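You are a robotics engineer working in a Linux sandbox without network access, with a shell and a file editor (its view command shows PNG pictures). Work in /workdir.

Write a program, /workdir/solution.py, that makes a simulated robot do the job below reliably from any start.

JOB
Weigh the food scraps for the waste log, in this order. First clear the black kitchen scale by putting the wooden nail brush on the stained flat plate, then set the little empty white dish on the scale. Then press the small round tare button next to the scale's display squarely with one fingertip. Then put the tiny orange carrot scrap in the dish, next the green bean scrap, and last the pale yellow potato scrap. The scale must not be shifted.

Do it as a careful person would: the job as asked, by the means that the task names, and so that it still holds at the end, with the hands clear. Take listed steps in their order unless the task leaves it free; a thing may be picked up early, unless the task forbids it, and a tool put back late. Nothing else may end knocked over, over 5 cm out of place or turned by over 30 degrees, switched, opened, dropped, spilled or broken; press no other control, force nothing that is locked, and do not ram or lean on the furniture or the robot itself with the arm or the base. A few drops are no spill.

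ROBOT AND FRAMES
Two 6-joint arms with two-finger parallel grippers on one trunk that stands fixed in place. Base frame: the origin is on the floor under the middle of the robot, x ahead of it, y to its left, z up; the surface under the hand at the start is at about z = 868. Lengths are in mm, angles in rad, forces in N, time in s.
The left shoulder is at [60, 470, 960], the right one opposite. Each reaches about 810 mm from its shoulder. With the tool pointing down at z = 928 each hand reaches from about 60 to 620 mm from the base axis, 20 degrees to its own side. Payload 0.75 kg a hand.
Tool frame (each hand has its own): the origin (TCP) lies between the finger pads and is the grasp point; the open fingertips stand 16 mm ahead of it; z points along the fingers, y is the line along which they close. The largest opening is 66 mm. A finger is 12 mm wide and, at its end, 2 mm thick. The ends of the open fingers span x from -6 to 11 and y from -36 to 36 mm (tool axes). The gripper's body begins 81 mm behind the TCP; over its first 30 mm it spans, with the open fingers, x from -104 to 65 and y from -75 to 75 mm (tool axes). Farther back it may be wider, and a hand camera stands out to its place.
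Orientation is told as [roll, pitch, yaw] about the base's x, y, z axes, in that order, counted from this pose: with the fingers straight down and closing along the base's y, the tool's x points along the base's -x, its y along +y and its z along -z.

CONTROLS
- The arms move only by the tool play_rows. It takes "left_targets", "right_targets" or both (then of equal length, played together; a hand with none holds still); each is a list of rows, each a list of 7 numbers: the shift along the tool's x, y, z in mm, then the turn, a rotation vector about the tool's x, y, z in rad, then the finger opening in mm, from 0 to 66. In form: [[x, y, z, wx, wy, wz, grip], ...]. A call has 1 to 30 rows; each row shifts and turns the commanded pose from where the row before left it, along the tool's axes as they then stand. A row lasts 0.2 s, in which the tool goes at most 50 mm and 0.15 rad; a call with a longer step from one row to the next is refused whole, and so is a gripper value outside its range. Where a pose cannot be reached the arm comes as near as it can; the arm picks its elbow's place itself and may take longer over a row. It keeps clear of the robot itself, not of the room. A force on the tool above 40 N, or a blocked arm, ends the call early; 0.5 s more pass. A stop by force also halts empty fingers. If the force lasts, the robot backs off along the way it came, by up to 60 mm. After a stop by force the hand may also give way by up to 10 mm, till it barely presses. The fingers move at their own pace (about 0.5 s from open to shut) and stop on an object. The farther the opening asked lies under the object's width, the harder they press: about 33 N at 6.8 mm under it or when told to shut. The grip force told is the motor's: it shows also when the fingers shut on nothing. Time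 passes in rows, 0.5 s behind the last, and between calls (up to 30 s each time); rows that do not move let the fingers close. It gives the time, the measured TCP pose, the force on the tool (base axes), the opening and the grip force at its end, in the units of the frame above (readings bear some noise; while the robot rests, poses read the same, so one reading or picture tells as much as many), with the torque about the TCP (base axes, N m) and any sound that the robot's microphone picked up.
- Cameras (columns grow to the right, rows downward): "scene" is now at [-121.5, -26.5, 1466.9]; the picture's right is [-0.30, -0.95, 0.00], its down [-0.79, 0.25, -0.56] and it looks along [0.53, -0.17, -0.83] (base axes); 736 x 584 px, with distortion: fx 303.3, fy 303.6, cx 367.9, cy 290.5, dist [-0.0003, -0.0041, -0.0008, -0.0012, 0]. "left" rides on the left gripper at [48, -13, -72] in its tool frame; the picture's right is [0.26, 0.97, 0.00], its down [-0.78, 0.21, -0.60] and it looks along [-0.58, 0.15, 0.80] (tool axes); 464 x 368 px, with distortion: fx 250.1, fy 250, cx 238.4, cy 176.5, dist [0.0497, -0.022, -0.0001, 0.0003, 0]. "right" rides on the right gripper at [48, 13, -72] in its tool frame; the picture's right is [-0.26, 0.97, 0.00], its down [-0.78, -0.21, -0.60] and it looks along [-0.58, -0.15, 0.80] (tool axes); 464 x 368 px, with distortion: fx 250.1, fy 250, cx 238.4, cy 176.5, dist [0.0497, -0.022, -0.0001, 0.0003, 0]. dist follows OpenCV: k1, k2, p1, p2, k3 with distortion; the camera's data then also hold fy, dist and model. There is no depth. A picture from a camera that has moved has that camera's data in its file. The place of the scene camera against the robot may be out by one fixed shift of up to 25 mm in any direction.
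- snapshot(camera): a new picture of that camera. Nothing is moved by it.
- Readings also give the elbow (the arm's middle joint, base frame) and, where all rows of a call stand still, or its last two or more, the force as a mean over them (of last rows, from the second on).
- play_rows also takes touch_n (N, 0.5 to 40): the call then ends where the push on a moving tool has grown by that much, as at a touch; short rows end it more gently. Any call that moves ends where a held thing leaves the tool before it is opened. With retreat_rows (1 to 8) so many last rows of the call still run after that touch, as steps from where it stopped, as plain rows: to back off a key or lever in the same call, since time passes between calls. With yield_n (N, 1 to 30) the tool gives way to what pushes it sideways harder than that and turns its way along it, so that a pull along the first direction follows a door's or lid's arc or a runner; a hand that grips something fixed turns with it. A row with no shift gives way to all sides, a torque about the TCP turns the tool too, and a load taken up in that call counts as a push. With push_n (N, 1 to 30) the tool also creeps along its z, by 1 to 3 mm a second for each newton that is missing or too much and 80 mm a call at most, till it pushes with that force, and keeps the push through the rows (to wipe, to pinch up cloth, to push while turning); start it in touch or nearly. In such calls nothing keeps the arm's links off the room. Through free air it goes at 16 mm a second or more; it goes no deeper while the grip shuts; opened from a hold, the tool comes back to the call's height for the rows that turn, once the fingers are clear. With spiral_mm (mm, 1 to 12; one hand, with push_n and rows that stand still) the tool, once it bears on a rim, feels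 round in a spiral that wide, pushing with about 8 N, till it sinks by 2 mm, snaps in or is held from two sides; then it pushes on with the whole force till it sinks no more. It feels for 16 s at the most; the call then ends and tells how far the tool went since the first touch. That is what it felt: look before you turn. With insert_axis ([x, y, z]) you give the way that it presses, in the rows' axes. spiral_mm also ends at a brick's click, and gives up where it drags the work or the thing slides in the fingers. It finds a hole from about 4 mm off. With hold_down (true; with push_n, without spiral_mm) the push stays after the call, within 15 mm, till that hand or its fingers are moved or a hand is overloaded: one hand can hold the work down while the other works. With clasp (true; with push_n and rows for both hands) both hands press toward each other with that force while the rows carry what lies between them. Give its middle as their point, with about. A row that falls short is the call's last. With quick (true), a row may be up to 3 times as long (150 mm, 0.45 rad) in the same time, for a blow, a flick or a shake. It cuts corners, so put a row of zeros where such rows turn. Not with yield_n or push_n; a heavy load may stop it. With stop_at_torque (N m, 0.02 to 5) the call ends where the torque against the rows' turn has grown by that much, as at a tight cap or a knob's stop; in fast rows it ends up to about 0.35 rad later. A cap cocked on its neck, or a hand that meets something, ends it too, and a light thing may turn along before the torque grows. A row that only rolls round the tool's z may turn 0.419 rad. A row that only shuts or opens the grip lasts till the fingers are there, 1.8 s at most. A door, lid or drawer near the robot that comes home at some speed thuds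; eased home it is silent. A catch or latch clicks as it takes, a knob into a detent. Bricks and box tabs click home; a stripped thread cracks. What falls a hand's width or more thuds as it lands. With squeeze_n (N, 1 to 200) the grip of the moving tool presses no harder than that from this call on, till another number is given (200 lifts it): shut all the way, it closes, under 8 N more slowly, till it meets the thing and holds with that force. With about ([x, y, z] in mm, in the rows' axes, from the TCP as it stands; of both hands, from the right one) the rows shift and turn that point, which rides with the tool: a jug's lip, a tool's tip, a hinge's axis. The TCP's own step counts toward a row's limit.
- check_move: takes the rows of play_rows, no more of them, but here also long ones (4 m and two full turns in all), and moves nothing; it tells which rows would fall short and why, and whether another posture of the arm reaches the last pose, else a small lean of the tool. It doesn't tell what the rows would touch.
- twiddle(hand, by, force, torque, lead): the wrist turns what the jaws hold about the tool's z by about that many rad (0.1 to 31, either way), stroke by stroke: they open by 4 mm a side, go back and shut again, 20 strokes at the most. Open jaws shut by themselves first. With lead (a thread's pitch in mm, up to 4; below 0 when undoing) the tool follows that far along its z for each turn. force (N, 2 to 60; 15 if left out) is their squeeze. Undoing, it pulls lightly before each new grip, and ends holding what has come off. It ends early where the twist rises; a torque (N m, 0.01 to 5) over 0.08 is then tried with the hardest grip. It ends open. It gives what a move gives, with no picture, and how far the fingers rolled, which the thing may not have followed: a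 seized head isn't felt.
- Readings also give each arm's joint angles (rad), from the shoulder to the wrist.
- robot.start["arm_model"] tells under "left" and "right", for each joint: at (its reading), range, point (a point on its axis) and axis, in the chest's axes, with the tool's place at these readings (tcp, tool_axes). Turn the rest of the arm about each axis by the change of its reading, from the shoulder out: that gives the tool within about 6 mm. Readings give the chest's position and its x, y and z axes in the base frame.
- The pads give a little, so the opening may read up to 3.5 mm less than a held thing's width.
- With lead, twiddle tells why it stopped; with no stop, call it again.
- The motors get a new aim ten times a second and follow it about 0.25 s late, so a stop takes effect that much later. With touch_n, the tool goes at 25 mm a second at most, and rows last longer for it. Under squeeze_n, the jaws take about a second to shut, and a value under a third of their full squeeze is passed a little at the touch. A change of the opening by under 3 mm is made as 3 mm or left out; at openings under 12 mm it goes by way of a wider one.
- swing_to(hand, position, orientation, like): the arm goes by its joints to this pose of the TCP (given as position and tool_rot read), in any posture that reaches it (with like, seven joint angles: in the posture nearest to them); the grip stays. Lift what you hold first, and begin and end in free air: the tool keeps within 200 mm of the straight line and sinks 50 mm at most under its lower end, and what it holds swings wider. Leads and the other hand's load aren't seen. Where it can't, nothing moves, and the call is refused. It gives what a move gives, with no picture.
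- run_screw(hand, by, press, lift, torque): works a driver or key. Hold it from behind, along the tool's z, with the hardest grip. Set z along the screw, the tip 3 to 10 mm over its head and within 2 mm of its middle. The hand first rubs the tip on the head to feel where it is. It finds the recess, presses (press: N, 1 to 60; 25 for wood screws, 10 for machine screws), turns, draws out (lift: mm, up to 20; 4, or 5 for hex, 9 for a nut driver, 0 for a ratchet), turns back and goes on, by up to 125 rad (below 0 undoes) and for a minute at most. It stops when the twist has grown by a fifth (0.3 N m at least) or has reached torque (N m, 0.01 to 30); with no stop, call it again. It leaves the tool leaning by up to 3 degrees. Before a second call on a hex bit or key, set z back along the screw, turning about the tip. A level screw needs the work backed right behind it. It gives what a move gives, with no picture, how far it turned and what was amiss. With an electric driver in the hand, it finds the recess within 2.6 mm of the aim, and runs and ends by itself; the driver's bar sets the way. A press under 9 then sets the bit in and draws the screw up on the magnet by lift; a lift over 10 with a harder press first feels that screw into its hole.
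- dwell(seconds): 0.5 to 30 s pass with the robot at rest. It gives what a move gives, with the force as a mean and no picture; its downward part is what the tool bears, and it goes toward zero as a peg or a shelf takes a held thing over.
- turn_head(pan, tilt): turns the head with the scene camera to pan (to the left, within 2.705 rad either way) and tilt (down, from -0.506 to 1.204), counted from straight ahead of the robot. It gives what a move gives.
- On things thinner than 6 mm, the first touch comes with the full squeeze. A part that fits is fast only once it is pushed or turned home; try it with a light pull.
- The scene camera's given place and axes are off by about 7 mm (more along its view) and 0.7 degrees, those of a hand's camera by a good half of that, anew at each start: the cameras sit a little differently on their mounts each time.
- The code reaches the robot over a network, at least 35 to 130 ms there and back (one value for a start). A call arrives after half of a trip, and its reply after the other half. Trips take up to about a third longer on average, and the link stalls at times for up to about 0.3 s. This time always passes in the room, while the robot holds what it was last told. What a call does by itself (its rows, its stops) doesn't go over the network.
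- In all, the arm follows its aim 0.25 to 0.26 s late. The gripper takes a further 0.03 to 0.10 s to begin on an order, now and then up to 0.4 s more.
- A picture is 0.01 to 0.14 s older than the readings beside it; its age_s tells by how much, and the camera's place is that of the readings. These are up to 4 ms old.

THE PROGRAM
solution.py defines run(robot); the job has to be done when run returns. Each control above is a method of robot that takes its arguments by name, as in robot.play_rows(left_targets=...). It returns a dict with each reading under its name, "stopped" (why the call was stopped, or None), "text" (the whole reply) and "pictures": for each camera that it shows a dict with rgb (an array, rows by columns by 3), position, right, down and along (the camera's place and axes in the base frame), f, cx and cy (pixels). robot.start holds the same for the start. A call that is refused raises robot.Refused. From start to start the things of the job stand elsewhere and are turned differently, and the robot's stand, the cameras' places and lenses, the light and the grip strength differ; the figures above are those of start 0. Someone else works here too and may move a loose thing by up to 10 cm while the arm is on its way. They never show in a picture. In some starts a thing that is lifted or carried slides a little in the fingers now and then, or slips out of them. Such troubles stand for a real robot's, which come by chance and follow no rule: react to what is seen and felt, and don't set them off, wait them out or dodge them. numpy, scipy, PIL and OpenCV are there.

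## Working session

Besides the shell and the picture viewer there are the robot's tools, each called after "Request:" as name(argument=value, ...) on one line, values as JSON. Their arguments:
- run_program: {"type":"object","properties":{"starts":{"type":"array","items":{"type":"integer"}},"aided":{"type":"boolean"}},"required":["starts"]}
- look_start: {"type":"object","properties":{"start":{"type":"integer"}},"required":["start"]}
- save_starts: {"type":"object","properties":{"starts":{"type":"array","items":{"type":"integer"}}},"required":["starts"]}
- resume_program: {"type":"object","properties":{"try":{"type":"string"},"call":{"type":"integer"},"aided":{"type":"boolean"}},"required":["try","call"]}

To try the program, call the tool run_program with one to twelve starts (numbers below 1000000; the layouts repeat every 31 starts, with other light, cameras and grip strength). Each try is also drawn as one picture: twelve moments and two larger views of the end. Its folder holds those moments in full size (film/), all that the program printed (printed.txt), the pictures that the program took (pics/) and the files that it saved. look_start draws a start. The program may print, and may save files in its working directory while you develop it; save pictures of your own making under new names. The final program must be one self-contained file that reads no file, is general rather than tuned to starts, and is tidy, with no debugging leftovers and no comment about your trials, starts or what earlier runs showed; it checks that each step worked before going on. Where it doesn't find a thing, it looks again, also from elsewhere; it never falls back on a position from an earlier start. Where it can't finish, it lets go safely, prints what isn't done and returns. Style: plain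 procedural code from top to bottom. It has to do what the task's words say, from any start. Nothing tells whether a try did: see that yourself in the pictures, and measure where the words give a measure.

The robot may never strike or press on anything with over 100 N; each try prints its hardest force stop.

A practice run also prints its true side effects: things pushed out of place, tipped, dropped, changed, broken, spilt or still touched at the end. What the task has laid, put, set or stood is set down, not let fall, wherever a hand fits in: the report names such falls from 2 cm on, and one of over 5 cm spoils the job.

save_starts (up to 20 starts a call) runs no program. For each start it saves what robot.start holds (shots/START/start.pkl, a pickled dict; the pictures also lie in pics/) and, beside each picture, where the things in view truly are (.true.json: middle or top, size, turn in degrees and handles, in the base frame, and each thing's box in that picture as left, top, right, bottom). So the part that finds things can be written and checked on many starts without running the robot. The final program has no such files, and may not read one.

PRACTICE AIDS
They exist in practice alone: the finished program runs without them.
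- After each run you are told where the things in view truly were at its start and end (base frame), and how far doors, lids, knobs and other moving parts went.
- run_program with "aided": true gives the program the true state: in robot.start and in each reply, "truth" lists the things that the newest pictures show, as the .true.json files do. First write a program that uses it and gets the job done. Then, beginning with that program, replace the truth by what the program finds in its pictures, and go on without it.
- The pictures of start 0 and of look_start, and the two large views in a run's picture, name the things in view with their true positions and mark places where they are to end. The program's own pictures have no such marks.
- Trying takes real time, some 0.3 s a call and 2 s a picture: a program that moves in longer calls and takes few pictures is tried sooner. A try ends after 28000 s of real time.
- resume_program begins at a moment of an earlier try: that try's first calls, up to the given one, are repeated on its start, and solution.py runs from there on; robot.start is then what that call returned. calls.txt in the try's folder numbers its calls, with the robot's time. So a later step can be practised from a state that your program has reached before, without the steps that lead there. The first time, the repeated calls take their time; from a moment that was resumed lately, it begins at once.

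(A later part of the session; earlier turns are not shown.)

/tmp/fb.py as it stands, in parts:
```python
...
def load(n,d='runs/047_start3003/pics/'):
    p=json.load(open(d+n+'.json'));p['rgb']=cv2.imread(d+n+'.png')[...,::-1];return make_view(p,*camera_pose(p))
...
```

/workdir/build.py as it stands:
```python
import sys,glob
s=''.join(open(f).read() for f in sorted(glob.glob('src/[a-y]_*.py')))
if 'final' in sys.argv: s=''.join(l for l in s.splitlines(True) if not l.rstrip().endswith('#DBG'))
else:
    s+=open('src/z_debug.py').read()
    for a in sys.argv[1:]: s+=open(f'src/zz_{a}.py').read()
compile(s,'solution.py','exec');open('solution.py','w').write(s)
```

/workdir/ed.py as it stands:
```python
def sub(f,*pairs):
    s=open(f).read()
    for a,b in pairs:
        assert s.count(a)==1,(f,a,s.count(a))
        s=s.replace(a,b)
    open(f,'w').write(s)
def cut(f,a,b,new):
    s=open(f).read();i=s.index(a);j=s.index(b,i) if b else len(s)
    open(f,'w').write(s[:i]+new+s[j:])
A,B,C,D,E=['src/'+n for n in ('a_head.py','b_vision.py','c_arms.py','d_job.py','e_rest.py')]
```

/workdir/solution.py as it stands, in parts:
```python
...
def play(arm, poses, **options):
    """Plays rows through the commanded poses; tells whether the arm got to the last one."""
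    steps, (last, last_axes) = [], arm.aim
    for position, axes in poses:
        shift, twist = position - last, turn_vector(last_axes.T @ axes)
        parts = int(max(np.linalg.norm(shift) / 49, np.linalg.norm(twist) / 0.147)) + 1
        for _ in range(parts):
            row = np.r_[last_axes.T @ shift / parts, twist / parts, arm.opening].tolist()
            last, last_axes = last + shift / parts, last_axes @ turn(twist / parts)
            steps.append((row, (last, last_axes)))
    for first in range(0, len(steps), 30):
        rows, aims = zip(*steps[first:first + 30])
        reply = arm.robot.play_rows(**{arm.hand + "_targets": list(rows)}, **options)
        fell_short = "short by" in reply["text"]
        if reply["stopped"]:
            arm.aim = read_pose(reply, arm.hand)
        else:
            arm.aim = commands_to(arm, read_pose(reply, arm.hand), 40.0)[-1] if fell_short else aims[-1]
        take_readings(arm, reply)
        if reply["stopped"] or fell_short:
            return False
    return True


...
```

Request:
run_program(starts=[4000,4001,4002,4003,4004,4005,4006,4007,4008,4009,4010,4011])

```text
start 4000: the program ran to its end; ended at 482 s after 319 calls; force stops 0; side effects: none; picture: runs/051_start4000/film.png
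truly, at the start (base frame, mm): nail brush middle [371.0, -10.0, 903.0], turned -76.0 degrees; used plate middle [600.0, -25.0, 878.0], turned -90.0 degrees; tablet dish middle [412.0, 202.0, 883.0], turned -105.0 degrees; kitchen scale pan top [371.0, -10.0, 886.0], turned -76.0 degrees; kitchen scale tare button middle [284.0, -88.0, 887.0], slid to -0.0 (shut 0.0, open 2.0); carrot scrap middle [515.0, -175.0, 871.0], turned 65.0 degrees; bean scrap middle [327.0, -230.0, 871.0], turned 87.0 degrees; potato scrap middle [479.0, -245.0, 871.0], turned -125.0 degrees; kitchen scale middle [354.0, -14.0, 877.0], turned -76.0 degrees; dial middle [340.0, -305.0, 916.0], turned to 0.0 degrees (shut 0.0, open 355.0); kitchen timer middle [340.0, -305.0, 885.0], turned -90.0 degrees; top bench drawer unit drawer middle [518.0, 100.0, 744.0], slid to 0.0 (shut 0.0, open 475.0)
truly, at the end (base frame, mm): nail brush middle [588.0, -23.0, 891.0], turned -140.0 degrees; used plate middle [600.0, -25.0, 878.0], turned -90.0 degrees; tablet dish middle [372.0, -11.0, 901.0], turned -128.0 degrees; kitchen scale pan top [371.0, -10.0, 886.0], turned -76.0 degrees; kitchen scale tare button middle [284.0, -88.0, 887.0], slid to -0.0 (shut 0.0, open 2.0); carrot scrap middle [397.0, -8.0, 897.0], turned 59.0 degrees; bean scrap middle [366.0, -27.0, 897.0], turned 60.0 degrees; potato scrap middle [372.0, 7.0, 897.0], turned -123.0 degrees; kitchen scale middle [354.0, -14.0, 877.0], turned -76.0 degrees; dial middle [340.0, -305.0, 916.0], turned to 0.0 degrees (shut 0.0, open 355.0); kitchen timer middle [340.0, -305.0, 885.0], turned -90.0 degrees
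truly, parts that move: kitchen scale tare button slides from 0 (shut) to 2 (open) mm: -0 at the start, -0 to 2 on the way, -0 at the end; dial turns from 0 (shut) to 355 (open) degrees: 0 at the start, 0 to 0 on the way, 0 at the end; top bench drawer unit drawer slides from 0 (shut) to 475 (open) mm: 0 at the start, 0 to 0 on the way, 0 at the end; second bench drawer unit drawer slides from 0 (shut) to 475 (open) mm: 0 at the start, 0 to 0 on the way, 0 at the end; red stop button slides from 0 (shut) to 4 (open) mm: -0 at the start, -0 to -0 on the way, -0 at the end; green wash button slides from 0 (shut) to 4 (open) mm: -0 at the start, -0 to -0 on the way, -0 at the end; belt switch turns from 0 (shut) to 50 (open) degrees: 0 at the start, 0 to 0 on the way, 0 at the end; left bench cupboard door turns from 0 (shut) to 108 (open) degrees: 0 at the start, 0 to 0 on the way, 0 at the end
Done: the brush is on the plate, the scale is tared and the three scraps are in the dish.

start 4001: the program ran to its end; ended at 390 s after 269 calls; force stops 0; side effects: none; picture: runs/051_start4001/film.png
truly, at the start (base frame, mm): nail brush middle [379.0, -49.0, 903.0], turned -101.0 degrees; used plate middle [645.0, -64.0, 878.0], turned -177.0 degrees; tablet dish middle [408.0, 195.0, 883.0], turned -35.0 degrees; kitchen scale pan top [379.0, -49.0, 886.0], turned -101.0 degrees; kitchen scale tare button middle [266.0, -82.0, 887.0], slid to -0.0 (shut 0.0, open 2.0); carrot scrap middle [394.0, -317.0, 871.0], turned -114.0 degrees; bean scrap middle [291.0, -293.0, 871.0], turned 118.0 degrees; potato scrap middle [448.0, -237.0, 871.0], turned -76.0 degrees; kitchen scale middle [361.0, -45.0, 877.0], turned -101.0 degrees; dial middle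 [290.0, -371.0, 916.0], turned to 0.0 degrees (shut 0.0, open 355.0); kitchen timer middle [290.0, -371.0, 885.0], turned -90.0 degrees; top bench drawer unit drawer middle [468.0, 150.0, 744.0], slid to 0.0 (shut 0.0, open 475.0)
truly, at the end (base frame, mm): nail brush middle [632.0, -65.0, 891.0], turned -144.0 degrees; used plate middle [645.0, -64.0, 878.0], turned -177.0 degrees; tablet dish middle [387.0, -40.0, 901.0], turned -48.0 degrees; kitchen scale pan top [379.0, -49.0, 886.0], turned -101.0 degrees; kitchen scale tare button middle [266.0, -82.0, 887.0], slid to -0.0 (shut 0.0, open 2.0); carrot scrap middle [385.0, -21.0, 897.0], turned -126.0 degrees; bean scrap middle [408.0, -37.0, 897.0], turned -124.0 degrees; kitchen scale middle [361.0, -45.0, 877.0], turned -101.0 degrees; dial middle [290.0, -371.0, 916.0], turned to 0.0 degrees (shut 0.0, open 355.0); kitchen timer middle [290.0, -371.0, 885.0], turned -90.0 degrees
truly, parts that move: kitchen scale tare button slides from 0 (shut) to 2 (open) mm: -0 at the start, -0 to 2 on the way, -0 at the end; dial turns from 0 (shut) to 355 (open) degrees: 0 at the start, 0 to 0 on the way, 0 at the end; top bench drawer unit drawer slides from 0 (shut) to 475 (open) mm: 0 at the start, 0 to 0 on the way, 0 at the end; second bench drawer unit drawer slides from 0 (shut) to 475 (open) mm: 0 at the start, 0 to 0 on the way, 0 at the end; red stop button slides from 0 (shut) to 4 (open) mm: -0 at the start, -0 to -0 on the way, -0 at the end; green wash button slides from 0 (shut) to 4 (open) mm: -0 at the start, -0 to -0 on the way, -0 at the end; belt switch turns from 0 (shut) to 50 (open) degrees: 0 at the start, 0 to 0 on the way, 0 at the end; left bench cupboard door turns from 0 (shut) to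 108 (open) degrees: 0 at the start, 0 to 0 on the way, 0 at the end
Done: the brush is on the plate, the scale is tared and the three scraps are in the dish.

start 4002: the program ran to its end; ended at 487 s after 335 calls; force stops 0; side effects: none; picture: runs/051_start4002/film.png
truly, at the start (base frame, mm): nail brush middle [348.0, 39.0, 903.0], turned -90.0 degrees; used plate middle [647.0, 54.0, 878.0], turned 19.0 degrees; tablet dish middle [346.0, 227.0, 883.0], turned 107.0 degrees; kitchen scale pan top [348.0, 39.0, 886.0], turned -90.0 degrees; kitchen scale tare button middle [244.0, -16.0, 887.0], slid to -0.0 (shut 0.0, open 2.0); carrot scrap middle [402.0, -182.0, 871.0], turned -167.0 degrees; bean scrap middle [315.0, -96.0, 871.0], turned -33.0 degrees; potato scrap middle [378.0, -250.0, 871.0], turned 54.0 degrees; kitchen scale middle [330.0, 39.0, 877.0], turned -90.0 degrees; dial middle [290.0, -241.0, 916.0], turned to 0.0 degrees (shut 0.0, open 355.0); kitchen timer middle [290.0, -241.0, 885.0], turned -90.0 degrees
truly, at the end (base frame, mm): nail brush middle [641.0, 68.0, 891.0], turned -35.0 degrees; used plate middle [647.0, 54.0, 878.0], turned 19.0 degrees; tablet dish middle [355.0, 38.0, 901.0], turned 90.0 degrees; kitchen scale pan top [348.0, 39.0, 886.0], turned -90.0 degrees; kitchen scale tare button middle [244.0, -16.0, 887.0], slid to -0.0 (shut 0.0, open 2.0); carrot scrap middle [373.0, 52.0, 897.0], turned -117.0 degrees; bean scrap middle [348.0, 28.0, 897.0], turned 59.0 degrees; potato scrap middle [351.0, 67.0, 897.0], turned 174.0 degrees; kitchen scale middle [330.0, 39.0, 877.0], turned -90.0 degrees; dial middle [290.0, -241.0, 916.0], turned to 0.0 degrees (shut 0.0, open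 355.0); kitchen timer middle [290.0, -241.0, 885.0], turned -90.0 degrees
truly, parts that move: kitchen scale tare button slides from 0 (shut) to 2 (open) mm: -0 at the start, -0 to 2 on the way, -0 at the end; dial turns from 0 (shut) to 355 (open) degrees: 0 at the start, 0 to 0 on the way, 0 at the end; top bench drawer unit drawer slides from 0 (shut) to 475 (open) mm: 0 at the start, 0 to 0 on the way, 0 at the end; second bench drawer unit drawer slides from 0 (shut) to 475 (open) mm: 0 at the start, 0 to 0 on the way, 0 at the end; red stop button slides from 0 (shut) to 4 (open) mm: -0 at the start, -0 to -0 on the way, -0 at the end; green wash button slides from 0 (shut) to 4 (open) mm: -0 at the start, -0 to -0 on the way, -0 at the end; left bench cupboard door turns from 0 (shut) to 108 (open) degrees: 0 at the start, 0 to 0 on the way, 0 at the end; right bench cupboard door turns from 0 (shut) to 108 (open) degrees: 0 at the start, 0 to 0 on the way, 0 at the end
Done: the brush is on the plate, the scale is tared and the three scraps are in the dish.

start 4003: the program ran to its end; ended at 375 s after 232 calls; force stops 0; side effects: carrot scrap was let fall 4 cm into its place; picture: runs/051_start4003/film.png
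truly, at the start (base frame, mm): nail brush middle [333.0, 38.0, 903.0], turned -101.0 degrees; used plate middle [602.0, 72.0, 878.0], turned 139.0 degrees; tablet dish middle [360.0, 312.0, 883.0], turned 14.0 degrees; kitchen scale pan top [333.0, 38.0, 886.0], turned -101.0 degrees; kitchen scale tare button middle [220.0, 3.0, 887.0], slid to -0.0 (shut 0.0, open 2.0); carrot scrap middle [358.0, -147.0, 871.0], turned 170.0 degrees; bean scrap middle [447.0, -152.0, 871.0], turned 176.0 degrees; potato scrap middle [353.0, -202.0, 871.0], turned -94.0 degrees; kitchen scale middle [315.0, 41.0, 877.0], turned -101.0 degrees; dial middle [290.0, -240.0, 916.0], turned to 0.0 degrees (shut 0.0, open 355.0); kitchen timer middle [290.0, -240.0, 885.0], turned -90.0 degrees; top bench drawer unit drawer middle [468.0, 200.0, 744.0], slid to 0.0 (shut 0.0, open 475.0)
truly, at the end (base frame, mm): nail brush middle [600.0, 74.0, 891.0], turned -36.0 degrees; used plate middle [602.0, 72.0, 878.0], turned 139.0 degrees; tablet dish middle [336.0, 45.0, 901.0], turned -11.0 degrees; kitchen scale pan top [333.0, 38.0, 886.0], turned -101.0 degrees; kitchen scale tare button middle [220.0, 3.0, 887.0], slid to -0.0 (shut 0.0, open 2.0); carrot scrap middle [331.0, 85.0, 897.0], turned 170.0 degrees; bean scrap middle [333.0, 34.0, 897.0], turned -119.0 degrees; potato scrap middle [335.0, 65.0, 897.0], turned -29.0 degrees; kitchen scale middle [315.0, 41.0, 877.0], turned -101.0 degrees; dial middle [290.0, -240.0, 916.0], turned to 0.0 degrees (shut 0.0, open 355.0); kitchen timer middle [290.0, -240.0, 885.0], turned -90.0 degrees
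truly, parts that move: kitchen scale tare button slides from 0 (shut) to 2 (open) mm: -0 at the start, -0 to 2 on the way, -0 at the end; dial turns from 0 (shut) to 355 (open) degrees: 0 at the start, 0 to 0 on the way, 0 at the end; top bench drawer unit drawer slides from 0 (shut) to 475 (open) mm: 0 at the start, 0 to 0 on the way, 0 at the end; second bench drawer unit drawer slides from 0 (shut) to 475 (open) mm: 0 at the start, 0 to 0 on the way, 0 at the end; red stop button slides from 0 (shut) to 4 (open) mm: -0 at the start, -0 to -0 on the way, -0 at the end; green wash button slides from 0 (shut) to 4 (open) mm: -0 at the start, -0 to -0 on the way, -0 at the end; belt switch turns from 0 (shut) to 50 (open) degrees: 0 at the start, 0 to 0 on the way, 0 at the end; main switch turns from 0 (shut) to 90 (open) degrees: 0 at the start, 0 to 0 on the way, 0 at the end
Done: the brush is on the plate, the scale is tared and the three scraps are in the dish.

start 4004: the program ran to its end; ended at 375 s after 238 calls; force stops 0; side effects: none; picture: runs/051_start4004/film.png
truly, at the start (base frame, mm): nail brush middle [330.0, 20.0, 903.0], turned -84.0 degrees; used plate middle [583.0, 60.0, 878.0], turned 94.0 degrees; tablet dish middle [395.0, 315.0, 883.0], turned 175.0 degrees; kitchen scale pan top [330.0, 20.0, 886.0], turned -84.0 degrees; kitchen scale tare button middle [233.0, -46.0, 887.0], slid to -0.0 (shut 0.0, open 2.0); carrot scrap middle [340.0, -126.0, 871.0], turned -26.0 degrees; bean scrap middle [364.0, -207.0, 871.0], turned -109.0 degrees; potato scrap middle [394.0, -225.0, 871.0], turned -65.0 degrees; kitchen scale middle [312.0, 18.0, 877.0], turned -84.0 degrees; dial middle [290.0, -233.0, 916.0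], turned to 0.0 degrees (shut 0.0, open 355.0); kitchen timer middle [290.0, -233.0, 885.0], turned -90.0 degrees; top bench drawer unit drawer middle [468.0, 200.0, 744.0], slid to 0.0 (shut 0.0, open 475.0)
truly, at the end (base frame, mm): nail brush middle [577.0, 60.0, 891.0], turned -38.0 degrees; used plate middle [583.0, 60.0, 878.0], turned 94.0 degrees; tablet dish middle [338.0, 22.0, 901.0], turned 146.0 degrees; kitchen scale pan top [330.0, 20.0, 886.0], turned -84.0 degrees; kitchen scale tare button middle [233.0, -46.0, 887.0], slid to -0.0 (shut 0.0, open 2.0); carrot scrap middle [356.0, 23.0, 897.0], turned 66.0 degrees; bean scrap middle [330.0, 7.0, 897.0], turned -27.0 degrees; potato scrap middle [314.0, 41.0, 897.0], turned -113.0 degrees; kitchen scale middle [312.0, 18.0, 877.0], turned -84.0 degrees; dial middle [290.0, -233.0, 916.0], turned to 0.0 degrees (shut 0.0, open 355.0); kitchen timer middle [290.0, -233.0, 885.0], turned -90.0 degrees
truly, parts that move: kitchen scale tare button slides from 0 (shut) to 2 (open) mm: -0 at the start, -0 to 2 on the way, -0 at the end; dial turns from 0 (shut) to 355 (open) degrees: 0 at the start, 0 to 0 on the way, 0 at the end; top bench drawer unit drawer slides from 0 (shut) to 475 (open) mm: 0 at the start, 0 to 0 on the way, 0 at the end; second bench drawer unit drawer slides from 0 (shut) to 475 (open) mm: 0 at the start, 0 to 0 on the way, 0 at the end; red stop button slides from 0 (shut) to 4 (open) mm: -0 at the start, -0 to -0 on the way, -0 at the end; green wash button slides from 0 (shut) to 4 (open) mm: -0 at the start, -0 to -0 on the way, -0 at the end; belt switch turns from 0 (shut) to 50 (open) degrees: 0 at the start, 0 to 0 on the way, 0 at the end; left bench cupboard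 door turns from 0 (shut) to 108 (open) degrees: 0 at the start, 0 to 0 on the way, 0 at the end
Done: the brush is on the plate, the scale is tared and the three scraps are in the dish.

start 4005: the program ran to its end; ended at 391 s after 252 calls; force stops 0; side effects: none; picture: runs/051_start4005/film.png
truly, at the start (base frame, mm): nail brush middle [312.0, 66.0, 903.0], turned -103.0 degrees; used plate middle [581.0, 73.0, 878.0], turned 92.0 degrees; tablet dish middle [311.0, 296.0, 883.0], turned -17.0 degrees; kitchen scale pan top [312.0, 66.0, 886.0], turned -103.0 degrees; kitchen scale tare button middle [198.0, 35.0, 887.0], slid to -0.0 (shut 0.0, open 2.0); carrot scrap middle [343.0, -73.0, 871.0], turned -178.0 degrees; bean scrap middle [441.0, -193.0, 871.0], turned 105.0 degrees; potato scrap middle [392.0, -133.0, 871.0], turned -114.0 degrees; kitchen scale middle [294.0, 70.0, 877.0], turned -103.0 degrees; dial middle [290.0, -209.0, 916.0], turned to 0.0 degrees (shut 0.0, open 355.0); kitchen timer middle [290.0, -209.0, 885.0], turned -90.0 degrees; top bench drawer unit drawer middle [468.0, 200.0, 744.0], slid to 0.0 (shut 0.0, open 475.0)
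truly, at the end (base frame, mm): nail brush middle [591.0, 79.0, 891.0], turned -36.0 degrees; used plate middle [581.0, 73.0, 878.0], turned 92.0 degrees; tablet dish middle [336.0, 72.0, 901.0], turned -26.0 degrees; kitchen scale pan top [312.0, 66.0, 886.0], turned -103.0 degrees; kitchen scale tare button middle [198.0, 35.0, 887.0], slid to -0.0 (shut 0.0, open 2.0); carrot scrap middle [351.0, 83.0, 897.0], turned -111.0 degrees; bean scrap middle [329.0, 63.0, 897.0], turned 78.0 degrees; potato scrap middle [332.0, 91.0, 897.0], turned -104.0 degrees; kitchen scale middle [294.0, 70.0, 877.0], turned -103.0 degrees; dial middle [290.0, -209.0, 916.0], turned to 0.0 degrees (shut 0.0, open 355.0); kitchen timer middle [290.0, -209.0, 885.0], turned -90.0 degrees
truly, parts that move: kitchen scale tare button slides from 0 (shut) to 2 (open) mm: -0 at the start, -0 to 2 on the way, -0 at the end; dial turns from 0 (shut) to 355 (open) degrees: 0 at the start, 0 to 0 on the way, 0 at the end; top bench drawer unit drawer slides from 0 (shut) to 475 (open) mm: 0 at the start, 0 to 0 on the way, 0 at the end; second bench drawer unit drawer slides from 0 (shut) to 475 (open) mm: 0 at the start, 0 to 0 on the way, 0 at the end; red stop button slides from 0 (shut) to 4 (open) mm: -0 at the start, -0 to -0 on the way, -0 at the end; green wash button slides from 0 (shut) to 4 (open) mm: -0 at the start, -0 to -0 on the way, -0 at the end; belt switch turns from 0 (shut) to 50 (open) degrees: 0 at the start, 0 to 0 on the way, 0 at the end; left bench cupboard door turns from 0 (shut) to 108 (open) degrees: 0 at the start, 0 to 0 on the way, 0 at the end
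Done: the brush is on the plate, the scale is tared and the three scraps are in the dish.

start 4006: the program ran to its end; ended at 356 s after 243 calls; force stops 0; side effects: none; picture: runs/051_start4006/film.png
truly, at the start (base frame, mm): nail brush middle [398.0, -182.0, 903.0], turned -93.0 degrees; used plate middle [644.0, -120.0, 878.0], turned -168.0 degrees; tablet dish middle [396.0, 121.0, 883.0], turned 25.0 degrees; kitchen scale pan top [398.0, -182.0, 886.0], turned -93.0 degrees; kitchen scale tare button middle [292.0, -232.0, 887.0], slid to -0.0 (shut 0.0, open 2.0); carrot scrap middle [399.0, -346.0, 871.0], turned -143.0 degrees; bean scrap middle [494.0, -379.0, 871.0], turned -128.0 degrees; potato scrap middle [496.0, -506.0, 871.0], turned 162.0 degrees; kitchen scale middle [380.0, -181.0, 877.0], turned -93.0 degrees; dial middle [340.0, -439.0, 916.0], turned to 0.0 degrees (shut 0.0, open 355.0); kitchen timer middle [340.0, -439.0, 885.0], turned -90.0 degrees
truly, at the end (base frame, mm): nail brush middle [650.0, -120.0, 891.0], turned -149.0 degrees; used plate middle [644.0, -120.0, 878.0], turned -168.0 degrees; tablet dish middle [397.0, -178.0, 901.0], turned 10.0 degrees; kitchen scale pan top [398.0, -182.0, 886.0], turned -93.0 degrees; kitchen scale tare button middle [292.0, -232.0, 887.0], slid to -0.0 (shut 0.0, open 2.0); carrot scrap middle [394.0, -160.0, 897.0], turned -136.0 degrees; bean scrap middle [413.0, -180.0, 897.0], turned -138.0 degrees; potato scrap middle [384.0, -185.0, 897.0], turned -138.0 degrees; kitchen scale middle [380.0, -181.0, 877.0], turned -93.0 degrees; dial middle [340.0, -439.0, 916.0], turned to 0.0 degrees (shut 0.0, open 355.0); kitchen timer middle [340.0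, -439.0, 885.0], turned -90.0 degrees
truly, parts that move: kitchen scale tare button slides from 0 (shut) to 2 (open) mm: -0 at the start, -0 to 2 on the way, -0 at the end; dial turns from 0 (shut) to 355 (open) degrees: 0 at the start, 0 to 0 on the way, 0 at the end; top bench drawer unit drawer slides from 0 (shut) to 475 (open) mm: 0 at the start, 0 to 0 on the way, 0 at the end; second bench drawer unit drawer slides from 0 (shut) to 475 (open) mm: 0 at the start, 0 to 0 on the way, 0 at the end; red stop button slides from 0 (shut) to 4 (open) mm: -0 at the start, -0 to -0 on the way, -0 at the end; green wash button slides from 0 (shut) to 4 (open) mm: -0 at the start, -0 to -0 on the way, -0 at the end; left bench cupboard door turns from 0 (shut) to 108 (open) degrees: 0 at the start, 0 to 0 on the way, 0 at the end; right bench cupboard door turns from 0 (shut) to 108 (open) degrees: 0 at the start, 0 to 0 on the way, 0 at the end
Done: the brush is on the plate, the scale is tared and the three scraps are in the dish.

start 4007: the program ran to its end; ended at 424 s after 268 calls; force stops 0; side effects: none; picture: runs/051_start4007/film.png
truly, at the start (base frame, mm): nail brush middle [366.0, 48.0, 903.0], turned -91.0 degrees; used plate middle [600.0, 66.0, 878.0], turned -90.0 degrees; tablet dish middle [463.0, 270.0, 883.0], turned -61.0 degrees; kitchen scale pan top [366.0, 48.0, 886.0], turned -91.0 degrees; kitchen scale tare button middle [261.0, -5.0, 887.0], slid to -0.0 (shut 0.0, open 2.0); carrot scrap middle [271.0, -61.0, 871.0], turned 161.0 degrees; bean scrap middle [429.0, -193.0, 871.0], turned -40.0 degrees; potato scrap middle [454.0, -287.0, 871.0], turned 106.0 degrees; kitchen scale middle [348.0,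 48.0, 877.0], turned -91.0 degrees; dial middle [340.0, -214.0, 916.0], turned to 0.0 degrees (shut 0.0, open 355.0); kitchen timer middle [340.0, -214.0, 885.0], turned -90.0 degrees; top bench drawer unit drawer middle [518.0, 200.0, 744.0], slid to 0.0 (shut 0.0, open 475.0)
truly, at the end (base frame, mm): nail brush middle [590.0, 70.0, 891.0], turned -38.0 degrees; used plate middle [600.0, 66.0, 878.0], turned -90.0 degrees; tablet dish middle [377.0, 43.0, 901.0], turned -85.0 degrees; kitchen scale pan top [366.0, 48.0, 886.0], turned -91.0 degrees; kitchen scale tare button middle [261.0, -5.0, 887.0], slid to -0.0 (shut 0.0, open 2.0); carrot scrap middle [394.0, 45.0, 897.0], turned -136.0 degrees; bean scrap middle [371.0, 33.0, 897.0], turned -121.0 degrees; potato scrap middle [370.0, 64.0, 897.0], turned 86.0 degrees; kitchen scale middle [348.0, 48.0, 877.0], turned -91.0 degrees; dial middle [340.0, -214.0, 916.0], turned to 0.0 degrees (shut 0.0, open 355.0); kitchen timer middle [340.0, -214.0, 885.0], turned -90.0 degrees
truly, parts that move: kitchen scale tare button slides from 0 (shut) to 2 (open) mm: -0 at the start, -0 to 2 on the way, -0 at the end; dial turns from 0 (shut) to 355 (open) degrees: 0 at the start, 0 to 0 on the way, 0 at the end; top bench drawer unit drawer slides from 0 (shut) to 475 (open) mm: 0 at the start, 0 to 0 on the way, 0 at the end; second bench drawer unit drawer slides from 0 (shut) to 475 (open) mm: 0 at the start, 0 to 0 on the way, 0 at the end; red stop button slides from 0 (shut) to 4 (open) mm: -0 at the start, -0 to -0 on the way, -0 at the end; green wash button slides from 0 (shut) to 4 (open) mm: -0 at the start, -0 to -0 on the way, -0 at the end; belt switch turns from 0 (shut) to 50 (open) degrees: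 0 at the start, 0 to 0 on the way, 0 at the end; left bench cupboard door turns from 0 (shut) to 108 (open) degrees: 0 at the start, 0 to 0 on the way, 0 at the end
Done: the brush is on the plate, the scale is tared and the three scraps are in the dish.

start 4008: the program ran to its end; ended at 452 s after 290 calls; force stops 0; side effects: none; picture: runs/051_start4008/film.png
truly, at the start (base frame, mm): nail brush middle [368.0, 64.0, 903.0], turned -94.0 degrees; used plate middle [600.0, 80.0, 878.0], turned -90.0 degrees; tablet dish middle [421.0, 315.0, 883.0], turned 40.0 degrees; kitchen scale pan top [368.0, 64.0, 886.0], turned -94.0 degrees; kitchen scale tare button middle [261.0, 15.0, 887.0], slid to -0.0 (shut 0.0, open 2.0); carrot scrap middle [483.0, -119.0, 871.0], turned 106.0 degrees; bean scrap middle [456.0, -164.0, 871.0], turned 71.0 degrees; potato scrap middle [419.0, -181.0, 871.0], turned 155.0 degrees; kitchen scale middle [350.0, 65.0, 877.0], turned -94.0 degrees; dial middle [340.0, -200.0, 916.0], turned to 0.0 degrees (shut 0.0, open 355.0); kitchen timer middle [340.0, -200.0, 885.0], turned -90.0 degrees; top bench drawer unit drawer middle [518.0, 200.0, 744.0], slid to 0.0 (shut 0.0, open 475.0)
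truly, at the end (base frame, mm): nail brush middle [595.0, 93.0, 891.0], turned -36.0 degrees; used plate middle [600.0, 80.0, 878.0], turned -90.0 degrees; tablet dish middle [370.0, 68.0, 901.0], turned 16.0 degrees; kitchen scale pan top [368.0, 64.0, 886.0], turned -94.0 degrees; kitchen scale tare button middle [261.0, 15.0, 887.0], slid to -0.0 (shut 0.0, open 2.0); carrot scrap middle [391.0, 73.0, 897.0], turned 58.0 degrees; bean scrap middle [374.0, 55.0, 897.0], turned 65.0 degrees; potato scrap middle [367.0, 88.0, 897.0], turned -112.0 degrees; kitchen scale middle [350.0, 65.0, 877.0], turned -94.0 degrees; dial middle [340.0, -200.0, 916.0], turned to 0.0 degrees (shut 0.0, open 355.0); kitchen timer middle [340.0, -200.0, 885.0], turned -90.0 degrees
truly, parts that move: kitchen scale tare button slides from 0 (shut) to 2 (open) mm: -0 at the start, -0 to 2 on the way, -0 at the end; dial turns from 0 (shut) to 355 (open) degrees: 0 at the start, 0 to 0 on the way, 0 at the end; top bench drawer unit drawer slides from 0 (shut) to 475 (open) mm: 0 at the start, 0 to 0 on the way, 0 at the end; second bench drawer unit drawer slides from 0 (shut) to 475 (open) mm: 0 at the start, 0 to 0 on the way, 0 at the end; red stop button slides from 0 (shut) to 4 (open) mm: -0 at the start, -0 to -0 on the way, -0 at the end; green wash button slides from 0 (shut) to 4 (open) mm: -0 at the start, -0 to -0 on the way, -0 at the end; belt switch turns from 0 (shut) to 50 (open) degrees: 0 at the start, 0 to 0 on the way, 0 at the end; left bench cupboard door turns from 0 (shut) to 108 (open) degrees: 0 at the start, 0 to 0 on the way, 0 at the end
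Done: the brush is on the plate, the scale is tared and the three scraps are in the dish.

start 4009: the program ran to its end; ended at 413 s after 273 calls; force stops 0; side effects: none; picture: runs/051_start4009/film.png
truly, at the start (base frame, mm): nail brush middle [348.0, 22.0, 903.0], turned -90.0 degrees; used plate middle [605.0, 40.0, 878.0], turned 102.0 degrees; tablet dish middle [381.0, 270.0, 883.0], turned 102.0 degrees; kitchen scale pan top [348.0, 22.0, 886.0], turned -90.0 degrees; kitchen scale tare button middle [244.0, -33.0, 887.0], slid to -0.0 (shut 0.0, open 2.0); carrot scrap middle [446.0, -156.0, 871.0], turned -57.0 degrees; bean scrap middle [299.0, -170.0, 871.0], turned 119.0 degrees; potato scrap middle [363.0, -288.0, 871.0], turned -104.0 degrees; kitchen scale middle [330.0, 22.0, 877.0], turned -90.0 degrees; dial middle [290.0, -258.0, 916.0], turned to 0.0 degrees (shut 0.0, open 355.0); kitchen timer middle [290.0, -258.0, 885.0], turned -90.0 degrees; top bench drawer unit drawer middle [468.0, 150.0, 744.0], slid to 0.0 (shut 0.0, open 475.0)
truly, at the end (base frame, mm): nail brush middle [601.0, 43.0, 891.0], turned -39.0 degrees; used plate middle [605.0, 40.0, 878.0], turned 102.0 degrees; tablet dish middle [351.0, 15.0, 901.0], turned 74.0 degrees; kitchen scale pan top [348.0, 22.0, 886.0], turned -90.0 degrees; kitchen scale tare button middle [244.0, -33.0, 887.0], slid to -0.0 (shut 0.0, open 2.0); carrot scrap middle [365.0, 20.0, 897.0], turned -115.0 degrees; bean scrap middle [345.0, 6.0, 897.0], turned 69.0 degrees; potato scrap middle [348.0, 42.0, 897.0], turned -36.0 degrees; kitchen scale middle [330.0, 22.0, 877.0], turned -90.0 degrees; dial middle [290.0, -258.0, 916.0], turned to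 0.0 degrees (shut 0.0, open 355.0); kitchen timer middle [290.0, -258.0, 885.0], turned -90.0 degrees
truly, parts that move: kitchen scale tare button slides from 0 (shut) to 2 (open) mm: -0 at the start, -0 to 2 on the way, -0 at the end; dial turns from 0 (shut) to 355 (open) degrees: 0 at the start, 0 to 0 on the way, 0 at the end; top bench drawer unit drawer slides from 0 (shut) to 475 (open) mm: 0 at the start, 0 to 0 on the way, 0 at the end; second bench drawer unit drawer slides from 0 (shut) to 475 (open) mm: 0 at the start, 0 to 0 on the way, 0 at the end; red stop button slides from 0 (shut) to 4 (open) mm: -0 at the start, -0 to -0 on the way, -0 at the end; green wash button slides from 0 (shut) to 4 (open) mm: -0 at the start, -0 to -0 on the way, -0 at the end; belt switch turns from 0 (shut) to 50 (open) degrees: 0 at the start, 0 to 0 on the way, 0 at the end; main switch turns from 0 (shut) to 90 (open) degrees: 0 at the start, 0 to 0 on the way, 0 at the end
Done: the brush is on the plate, the scale is tared and the three scraps are in the dish.

start 4010: the program ran to its end; ended at 585 s after 390 calls; force stops 0; side effects: none; picture: runs/051_start4010/film.png
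truly, at the start (base frame, mm): nail brush middle [298.0, 0.0, 903.0], turned -90.0 degrees; used plate middle [582.0, 39.0, 878.0], turned 40.0 degrees; tablet dish middle [320.0, 211.0, 883.0], turned 25.0 degrees; kitchen scale pan top [298.0, 0.0, 886.0], turned -90.0 degrees; kitchen scale tare button middle [194.0, -55.0, 887.0], slid to -0.0 (shut 0.0, open 2.0); carrot scrap middle [306.0, -226.0, 871.0], turned 145.0 degrees; bean scrap middle [272.0, -183.0, 871.0], turned 72.0 degrees; kitchen scale middle [280.0, 0.0, 877.0], turned -90.0 degrees; dial middle [240.0, -280.0, 916.0], turned to 0.0 degrees (shut 0.0, open 355.0); kitchen timer middle [240.0, -280.0, 885.0], turned -90.0 degrees; top bench drawer unit drawer middle [468.0, 200.0, 744.0], slid to 0.0 (shut 0.0, open 475.0)
truly, at the end (base frame, mm): nail brush middle [560.0, 32.0, 891.0], turned -135.0 degrees; used plate middle [582.0, 39.0, 878.0], turned 40.0 degrees; tablet dish middle [310.0, -10.0, 901.0], turned 8.0 degrees; kitchen scale pan top [298.0, 0.0, 886.0], turned -90.0 degrees; kitchen scale tare button middle [194.0, -55.0, 887.0], slid to -0.0 (shut 0.0, open 2.0); carrot scrap middle [301.0, 6.0, 897.0], turned -117.0 degrees; kitchen scale middle [280.0, 0.0, 877.0], turned -90.0 degrees; dial middle [240.0, -280.0, 916.0], turned to 0.0 degrees (shut 0.0, open 355.0); kitchen timer middle [240.0, -280.0, 885.0], turned -90.0 degrees
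truly, parts that move: kitchen scale tare button slides from 0 (shut) to 2 (open) mm: -0 at the start, -0 to 2 on the way, -0 at the end; dial turns from 0 (shut) to 355 (open) degrees: 0 at the start, 0 to 0 on the way, 0 at the end; top bench drawer unit drawer slides from 0 (shut) to 475 (open) mm: 0 at the start, 0 to 0 on the way, 0 at the end; second bench drawer unit drawer slides from 0 (shut) to 475 (open) mm: 0 at the start, 0 to 0 on the way, 0 at the end; red stop button slides from 0 (shut) to 4 (open) mm: -0 at the start, -0 to -0 on the way, -0 at the end; green wash button slides from 0 (shut) to 4 (open) mm: -0 at the start, -0 to -0 on the way, -0 at the end; belt switch turns from 0 (shut) to 50 (open) degrees: 0 at the start, 0 to 0 on the way, 0 at the end; left bench cupboard door turns from 0 (shut) to 108 (open) degrees: 0 at the start, 0 to 0 on the way, 0 at the end
Done: the brush is on the plate, the scale is tared and the three scraps are in the dish.

start 4011: the program ran to its end; ended at 471 s after 334 calls; force stops 0; side effects: none; picture: runs/051_start4011/film.png
truly, at the start (base frame, mm): nail brush middle [398.0, 52.0, 903.0], turned -90.0 degrees; used plate middle [651.0, 65.0, 878.0], turned 74.0 degrees; tablet dish middle [401.0, 289.0, 883.0], turned -74.0 degrees; kitchen scale pan top [398.0, 52.0, 886.0], turned -90.0 degrees; kitchen scale tare button middle [294.0, -3.0, 887.0], slid to -0.0 (shut 0.0, open 2.0); carrot scrap middle [337.0, -62.0, 871.0], turned 53.0 degrees; bean scrap middle [440.0, -203.0, 871.0], turned 93.0 degrees; potato scrap middle [461.0, -68.0, 871.0], turned 32.0 degrees; kitchen scale middle [380.0, 52.0, 877.0], turned -90.0 degrees; dial middle [340.0, -228.0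, 916.0], turned to 0.0 degrees (shut 0.0, open 355.0); kitchen timer middle [340.0, -228.0, 885.0], turned -90.0 degrees; top bench drawer unit drawer middle [518.0, 200.0, 744.0], slid to 0.0 (shut 0.0, open 475.0)
truly, at the end (base frame, mm): nail brush middle [649.0, 68.0, 891.0], turned -34.0 degrees; used plate middle [651.0, 65.0, 878.0], turned 74.0 degrees; tablet dish middle [390.0, 63.0, 901.0], turned -95.0 degrees; kitchen scale pan top [398.0, 52.0, 886.0], turned -90.0 degrees; kitchen scale tare button middle [294.0, -3.0, 887.0], slid to -0.0 (shut 0.0, open 2.0); carrot scrap middle [413.0, 71.0, 897.0], turned 65.0 degrees; bean scrap middle [389.0, 50.0, 897.0], turned 52.0 degrees; potato scrap middle [383.0, 79.0, 897.0], turned 55.0 degrees; kitchen scale middle [380.0, 52.0, 877.0], turned -90.0 degrees; dial middle [340.0, -228.0, 916.0], turned to 0.0 degrees (shut 0.0, open 355.0); kitchen timer middle [340.0, -228.0, 885.0], turned -90.0 degrees
truly, parts that move: kitchen scale tare button slides from 0 (shut) to 2 (open) mm: -0 at the start, -0 to 2 on the way, -0 at the end; dial turns from 0 (shut) to 355 (open) degrees: 0 at the start, 0 to 0 on the way, 0 at the end; top bench drawer unit drawer slides from 0 (shut) to 475 (open) mm: 0 at the start, 0 to 0 on the way, 0 at the end; second bench drawer unit drawer slides from 0 (shut) to 475 (open) mm: 0 at the start, 0 to 0 on the way, 0 at the end; red stop button slides from 0 (shut) to 4 (open) mm: -0 at the start, -0 to -0 on the way, -0 at the end; green wash button slides from 0 (shut) to 4 (open) mm: -0 at the start, -0 to -0 on the way, -0 at the end; belt switch turns from 0 (shut) to 50 (open) degrees: 0 at the start, 0 to 0 on the way, 0 at the end; left bench cupboard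 door turns from 0 (shut) to 108 (open) degrees: 0 at the start, 0 to 0 on the way, 0 at the end
Done: the brush is on the plate, the scale is tared and the three scraps are in the dish.
```

```bash
cd /workdir; cat > /tmp/endv.py <<'EOF'
import sys,glob,cv2,numpy as np,os,re
T=[]
for d in sorted(sum([glob.glob(f'runs/{a}*') for a in sys.argv[1:]],[])):
    P=sorted(glob.glob(d+'/pics/*.png'),key=lambda p:int(os.path.basename(p).split('_')[0]))
    H=[p for p in P if 'scene' not in p]
    im=cv2.imread(H[-1]);im=cv2.resize(im,(371,294),interpolation=cv2.INTER_AREA)
    cv2.putText(im,d.split('start')[1]+' '+os.path.basename(H[-1]),(4,286),0,0.55,(0,255,255),1);T.append(im)
while len(T)%4: T.append(T[0]*0)
cv2.imwrite('v/a.png',np.vstack([np.hstack(T[i:i+4]) for i in range(0,len(T),4)]))
EOF
python3 /tmp/endv.py 051
```

```text
(no output)
```

View /workdir/v/a.png

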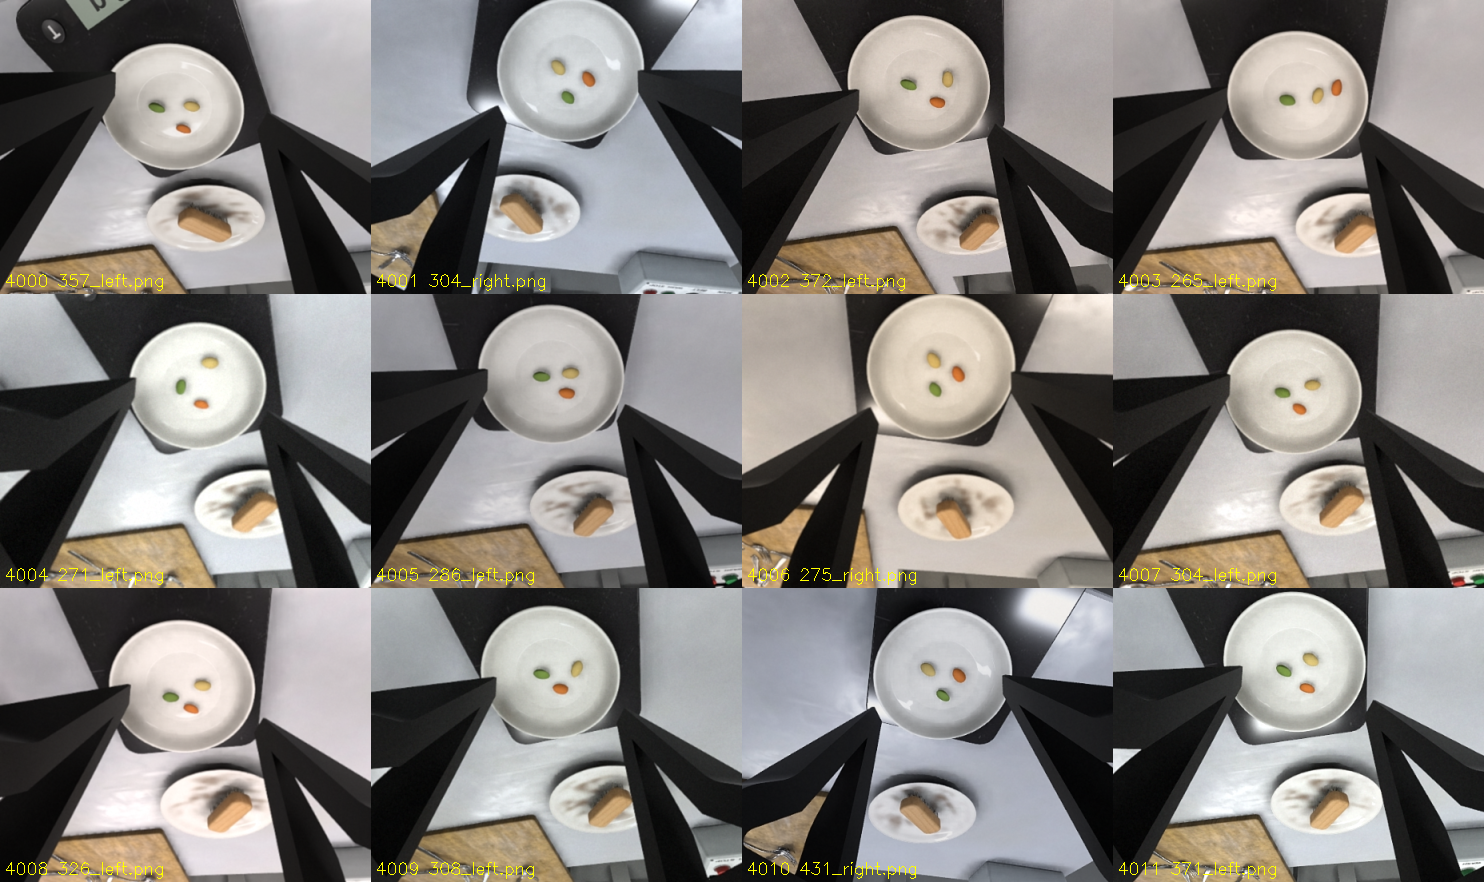

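```bash
cd /workdir; head -5 runs/051_start4003/calls.txt | cut -c1-250; grep -il -E "slip|left the|leaves|thud" runs/051*/calls.txt; grep -ihE "slip|left the|leaves|thud|stopp" runs/051*/calls.txt | cut -c1-200 | head -20; ls runs/051_start4003; ls runs/051_start4003/pics | wc -l; ls runs/051_start4003/film
```

```text
1 4.7 s play_rows
2 9.6 s play_rows
3 10.8 s turn_head
4 11.0 s snapshot
5 15.9 s play_rows
calls.txt
film
film.png
pics
printed.txt
solution.py
104
00_0s.png
01_39s.png
02_61s.png
03_82s.png
04_107s.png
05_149s.png
06_181s.png
07_229s.png
08_295s.png
09_313s.png
10_362s.png
11_375s.png
```

```bash
cd /workdir; grep -hE "^0 .* play " runs/04[0-6]*/log.txt | sed -E 's/^.*\] [0-9.]+ //' | cut -c1-200 | sed -E 's/[0-9.]+/N/g' | sort | uniq -c | sort -rn | head; grep -hE -A3 "^0 .* play " runs/046*/log.txt | cut -c1-400 | head -12
cat > /tmp/disp.py <<'EOF'
import sys,glob,cv2,numpy as np,os,json
sys.path.insert(0,'/workdir')
T=[]
for d in sorted(sum([glob.glob(f'runs/{a}*') for a in sys.argv[1:]],[])):
    P=sorted(glob.glob(d+'/pics/*.png'),key=lambda p:int(os.path.basename(p).split('_')[0]))
    best=None
    for a,b in zip(P,P[1:]):
        if 'scene' in a or 'scene' not in b: continue
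        j=json.load(open(a[:-4]+'.json'))
        if 1005<j['position'][2]<1040 and j['along'][2]<-0.72 and j['position'][0]<300 and int(os.path.basename(a).split('_')[0])>60:
            best=a;break
    im=cv2.resize(cv2.imread(best),(309,245),interpolation=cv2.INTER_AREA) if best else np.zeros((245,309,3),np.uint8)
    cv2.putText(im,d.split('start')[1]+' '+os.path.basename(best or ''),(4,238),0,0.5,(0,255,255),1);T.append(im)
while len(T)%4: T.append(T[0]*0)
cv2.imwrite('v/a.png',np.vstack([np.hstack(T[i:i+4]) for i in range(0,len(T),4)]))
EOF
python3 /tmp/disp.py 051
```

```text
     13  heard: click
      4 stopped in row N (right hand): the held thing left the tool; the commanded pose is now the measured one 
      1 stopped in row N (right hand): the held thing left the tool; the commanded pose is now the measured one heard: thud
0 #103 144s play right 1 [ 248.1 -232.2  898.1] [ 1.5 -0.6  5.3] [-0.6, 1.5, 8.7] 65.90  heard: click
2 #104 145s play right 1 [ 248.1 -232.2  896.6] [ 1.5 -0.7  5.9] [-0.8, -1.6, 12.3] 65.60  
2 #105 146s play right 1 [ 248.1 -232.2  895.1] [ 1.5 -0.5  7.3] [-1.4, -2.6, 15.6] 65.40  
0 #105 146s touch right at 905.5 in 911.00 891.00 steps [1.1 1.4 1.9 1.7 0.4 0.8 0.9 0.1] trail 7.27 push 15.60 6.80 
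--
0 #96 150s play right 1 [ 242.8 -110.5  897.6] [2.2 1.7 6.2] [1.5, 2.1, 7.1] 65.80  heard: click
2 #97 151s play right 1 [ 242.8 -110.5  896.1] [2.5 1.6 6.8] [1.3, 2.4, 8.2] 65.80  
2 #98 152s play right 1 [ 242.8 -110.5  894.6] [2.5 1.7 8.1] [0.2, 2.5, 11.9] 65.50  
2 #99 153s play right 1 [ 242.8 -110.5  893.1] [2.7 2.  9.5] [1.1, 1.2, 14.9] 65.00  
--
0 #26 57s play right 18 [569.  -59.6 940. ] [0. 0. 0.] [4.6, 3.3, 2.0] 0.00 stopped in row 12 (right hand): the held thing left the tool; the commanded pose is now the measured one 
1 #27 57s pic 8 right put_brush 
```

View /workdir/v/a.png

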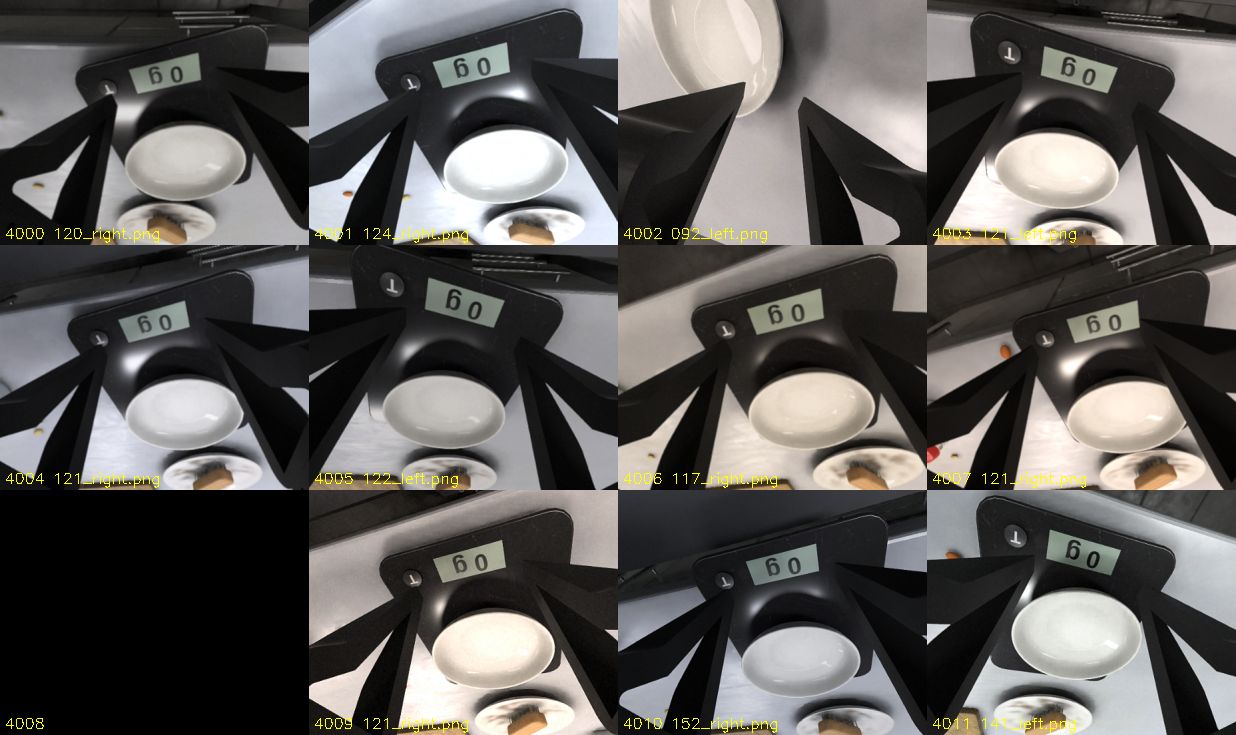

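```bash
cd /workdir; cat > /tmp/disp.py <<'EOF'
import sys,glob,cv2,numpy as np,os,json
T=[]
for d in sorted(sum([glob.glob(f'runs/{a}*') for a in sys.argv[1:]],[])):
    P=sorted(glob.glob(d+'/pics/*.png'),key=lambda p:int(os.path.basename(p).split('_')[0]))
    C=[]
    for a,b in zip(P,P[1:]):
        if 'scene' in a or 'scene' not in b: continue
        im=cv2.imread(a).astype(np.float32);im/=np.median(im[im.mean(2)>110],axis=0)/170
        m=(im[...,1]-np.maximum(im[...,0],im[...,2])>5)&(im[...,1]>70)&(im[...,0]>0.7*im[...,1])
        n,l,s,c=cv2.connectedComponentsWithStats(cv2.morphologyEx(m.astype(np.uint8),cv2.MORPH_OPEN,np.ones((3,3))))
        for k in range(1,n):
            if 1500<s[k,4]<12000 and s[k,1]>0 and s[k,2]<200: C.append((a,c[k]))
    if C:
        a,c=C[0];im=cv2.getRectSubPix(cv2.imread(a),(200,130),(float(c[0]),float(c[1]+15)))[::-1,::-1].copy()
    else: im=np.zeros((130,200,3),np.uint8)
    cv2.putText(im,d.split('start')[1],(4,124),0,0.5,(0,255,255),1);T.append(im)
while len(T)%6: T.append(T[0]*0)
cv2.imwrite('v/b.png',np.vstack([np.hstack(T[i:i+6]) for i in range(0,len(T),6)]))
EOF
python3 /tmp/disp.py 051
cat > /tmp/e15.py <<'EOF'
from ed import *
sub(C,('''        if reply["stopped"]:
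            arm.aim''','''        if reply["stopped"]:
            print(f"At {reply['t']:.0f} s a move was {reply['stopped'].split(';')[0]}.")
            arm.aim'''))
EOF
PYTHONPATH=.:$PYTHONPATH python3 /tmp/e15.py; python3 build.py final; python3 -c "
import pickle;s=pickle.load(open(__import__('glob').glob('shots/*/start.pkl')[0],'rb'));print(list(s), s['t'])"; grep -n "reply\['t'\]\|\['t'\]\|\"t\"" src/z_debug.py | head -3; diff final_v6.py solution.py
```

```text
['stopped', 'text', 't', 'left_position', 'left_tool_rot', 'left_contact_force', 'left_ft_torque', 'left_grip_width', 'left_grip_force', 'left_joint angles', 'left_elbow', 'right_position', 'right_tool_rot', 'right_contact_force', 'right_ft_torque', 'right_grip_width', 'right_grip_force', 'right_joint angles', 'right_elbow', 'chest position', 'chest axes', 'head pan, tilt', 'pictures', 'arm_model'] 0.0
14:    with open('log.txt', 'a') as f: f.write('%d #%d %.0fs ' % (level, TRUE['n'], TRUE['t']) + ' '.join(_fmt(x) for x in a) + ' ' + extra + '\n')
35:        TRUE['t'] = r.get('t', TRUE['t'])
645a646
>             print(f"At {reply['t']:.0f} s a move was {reply['stopped'].split(';')[0]}.")
```

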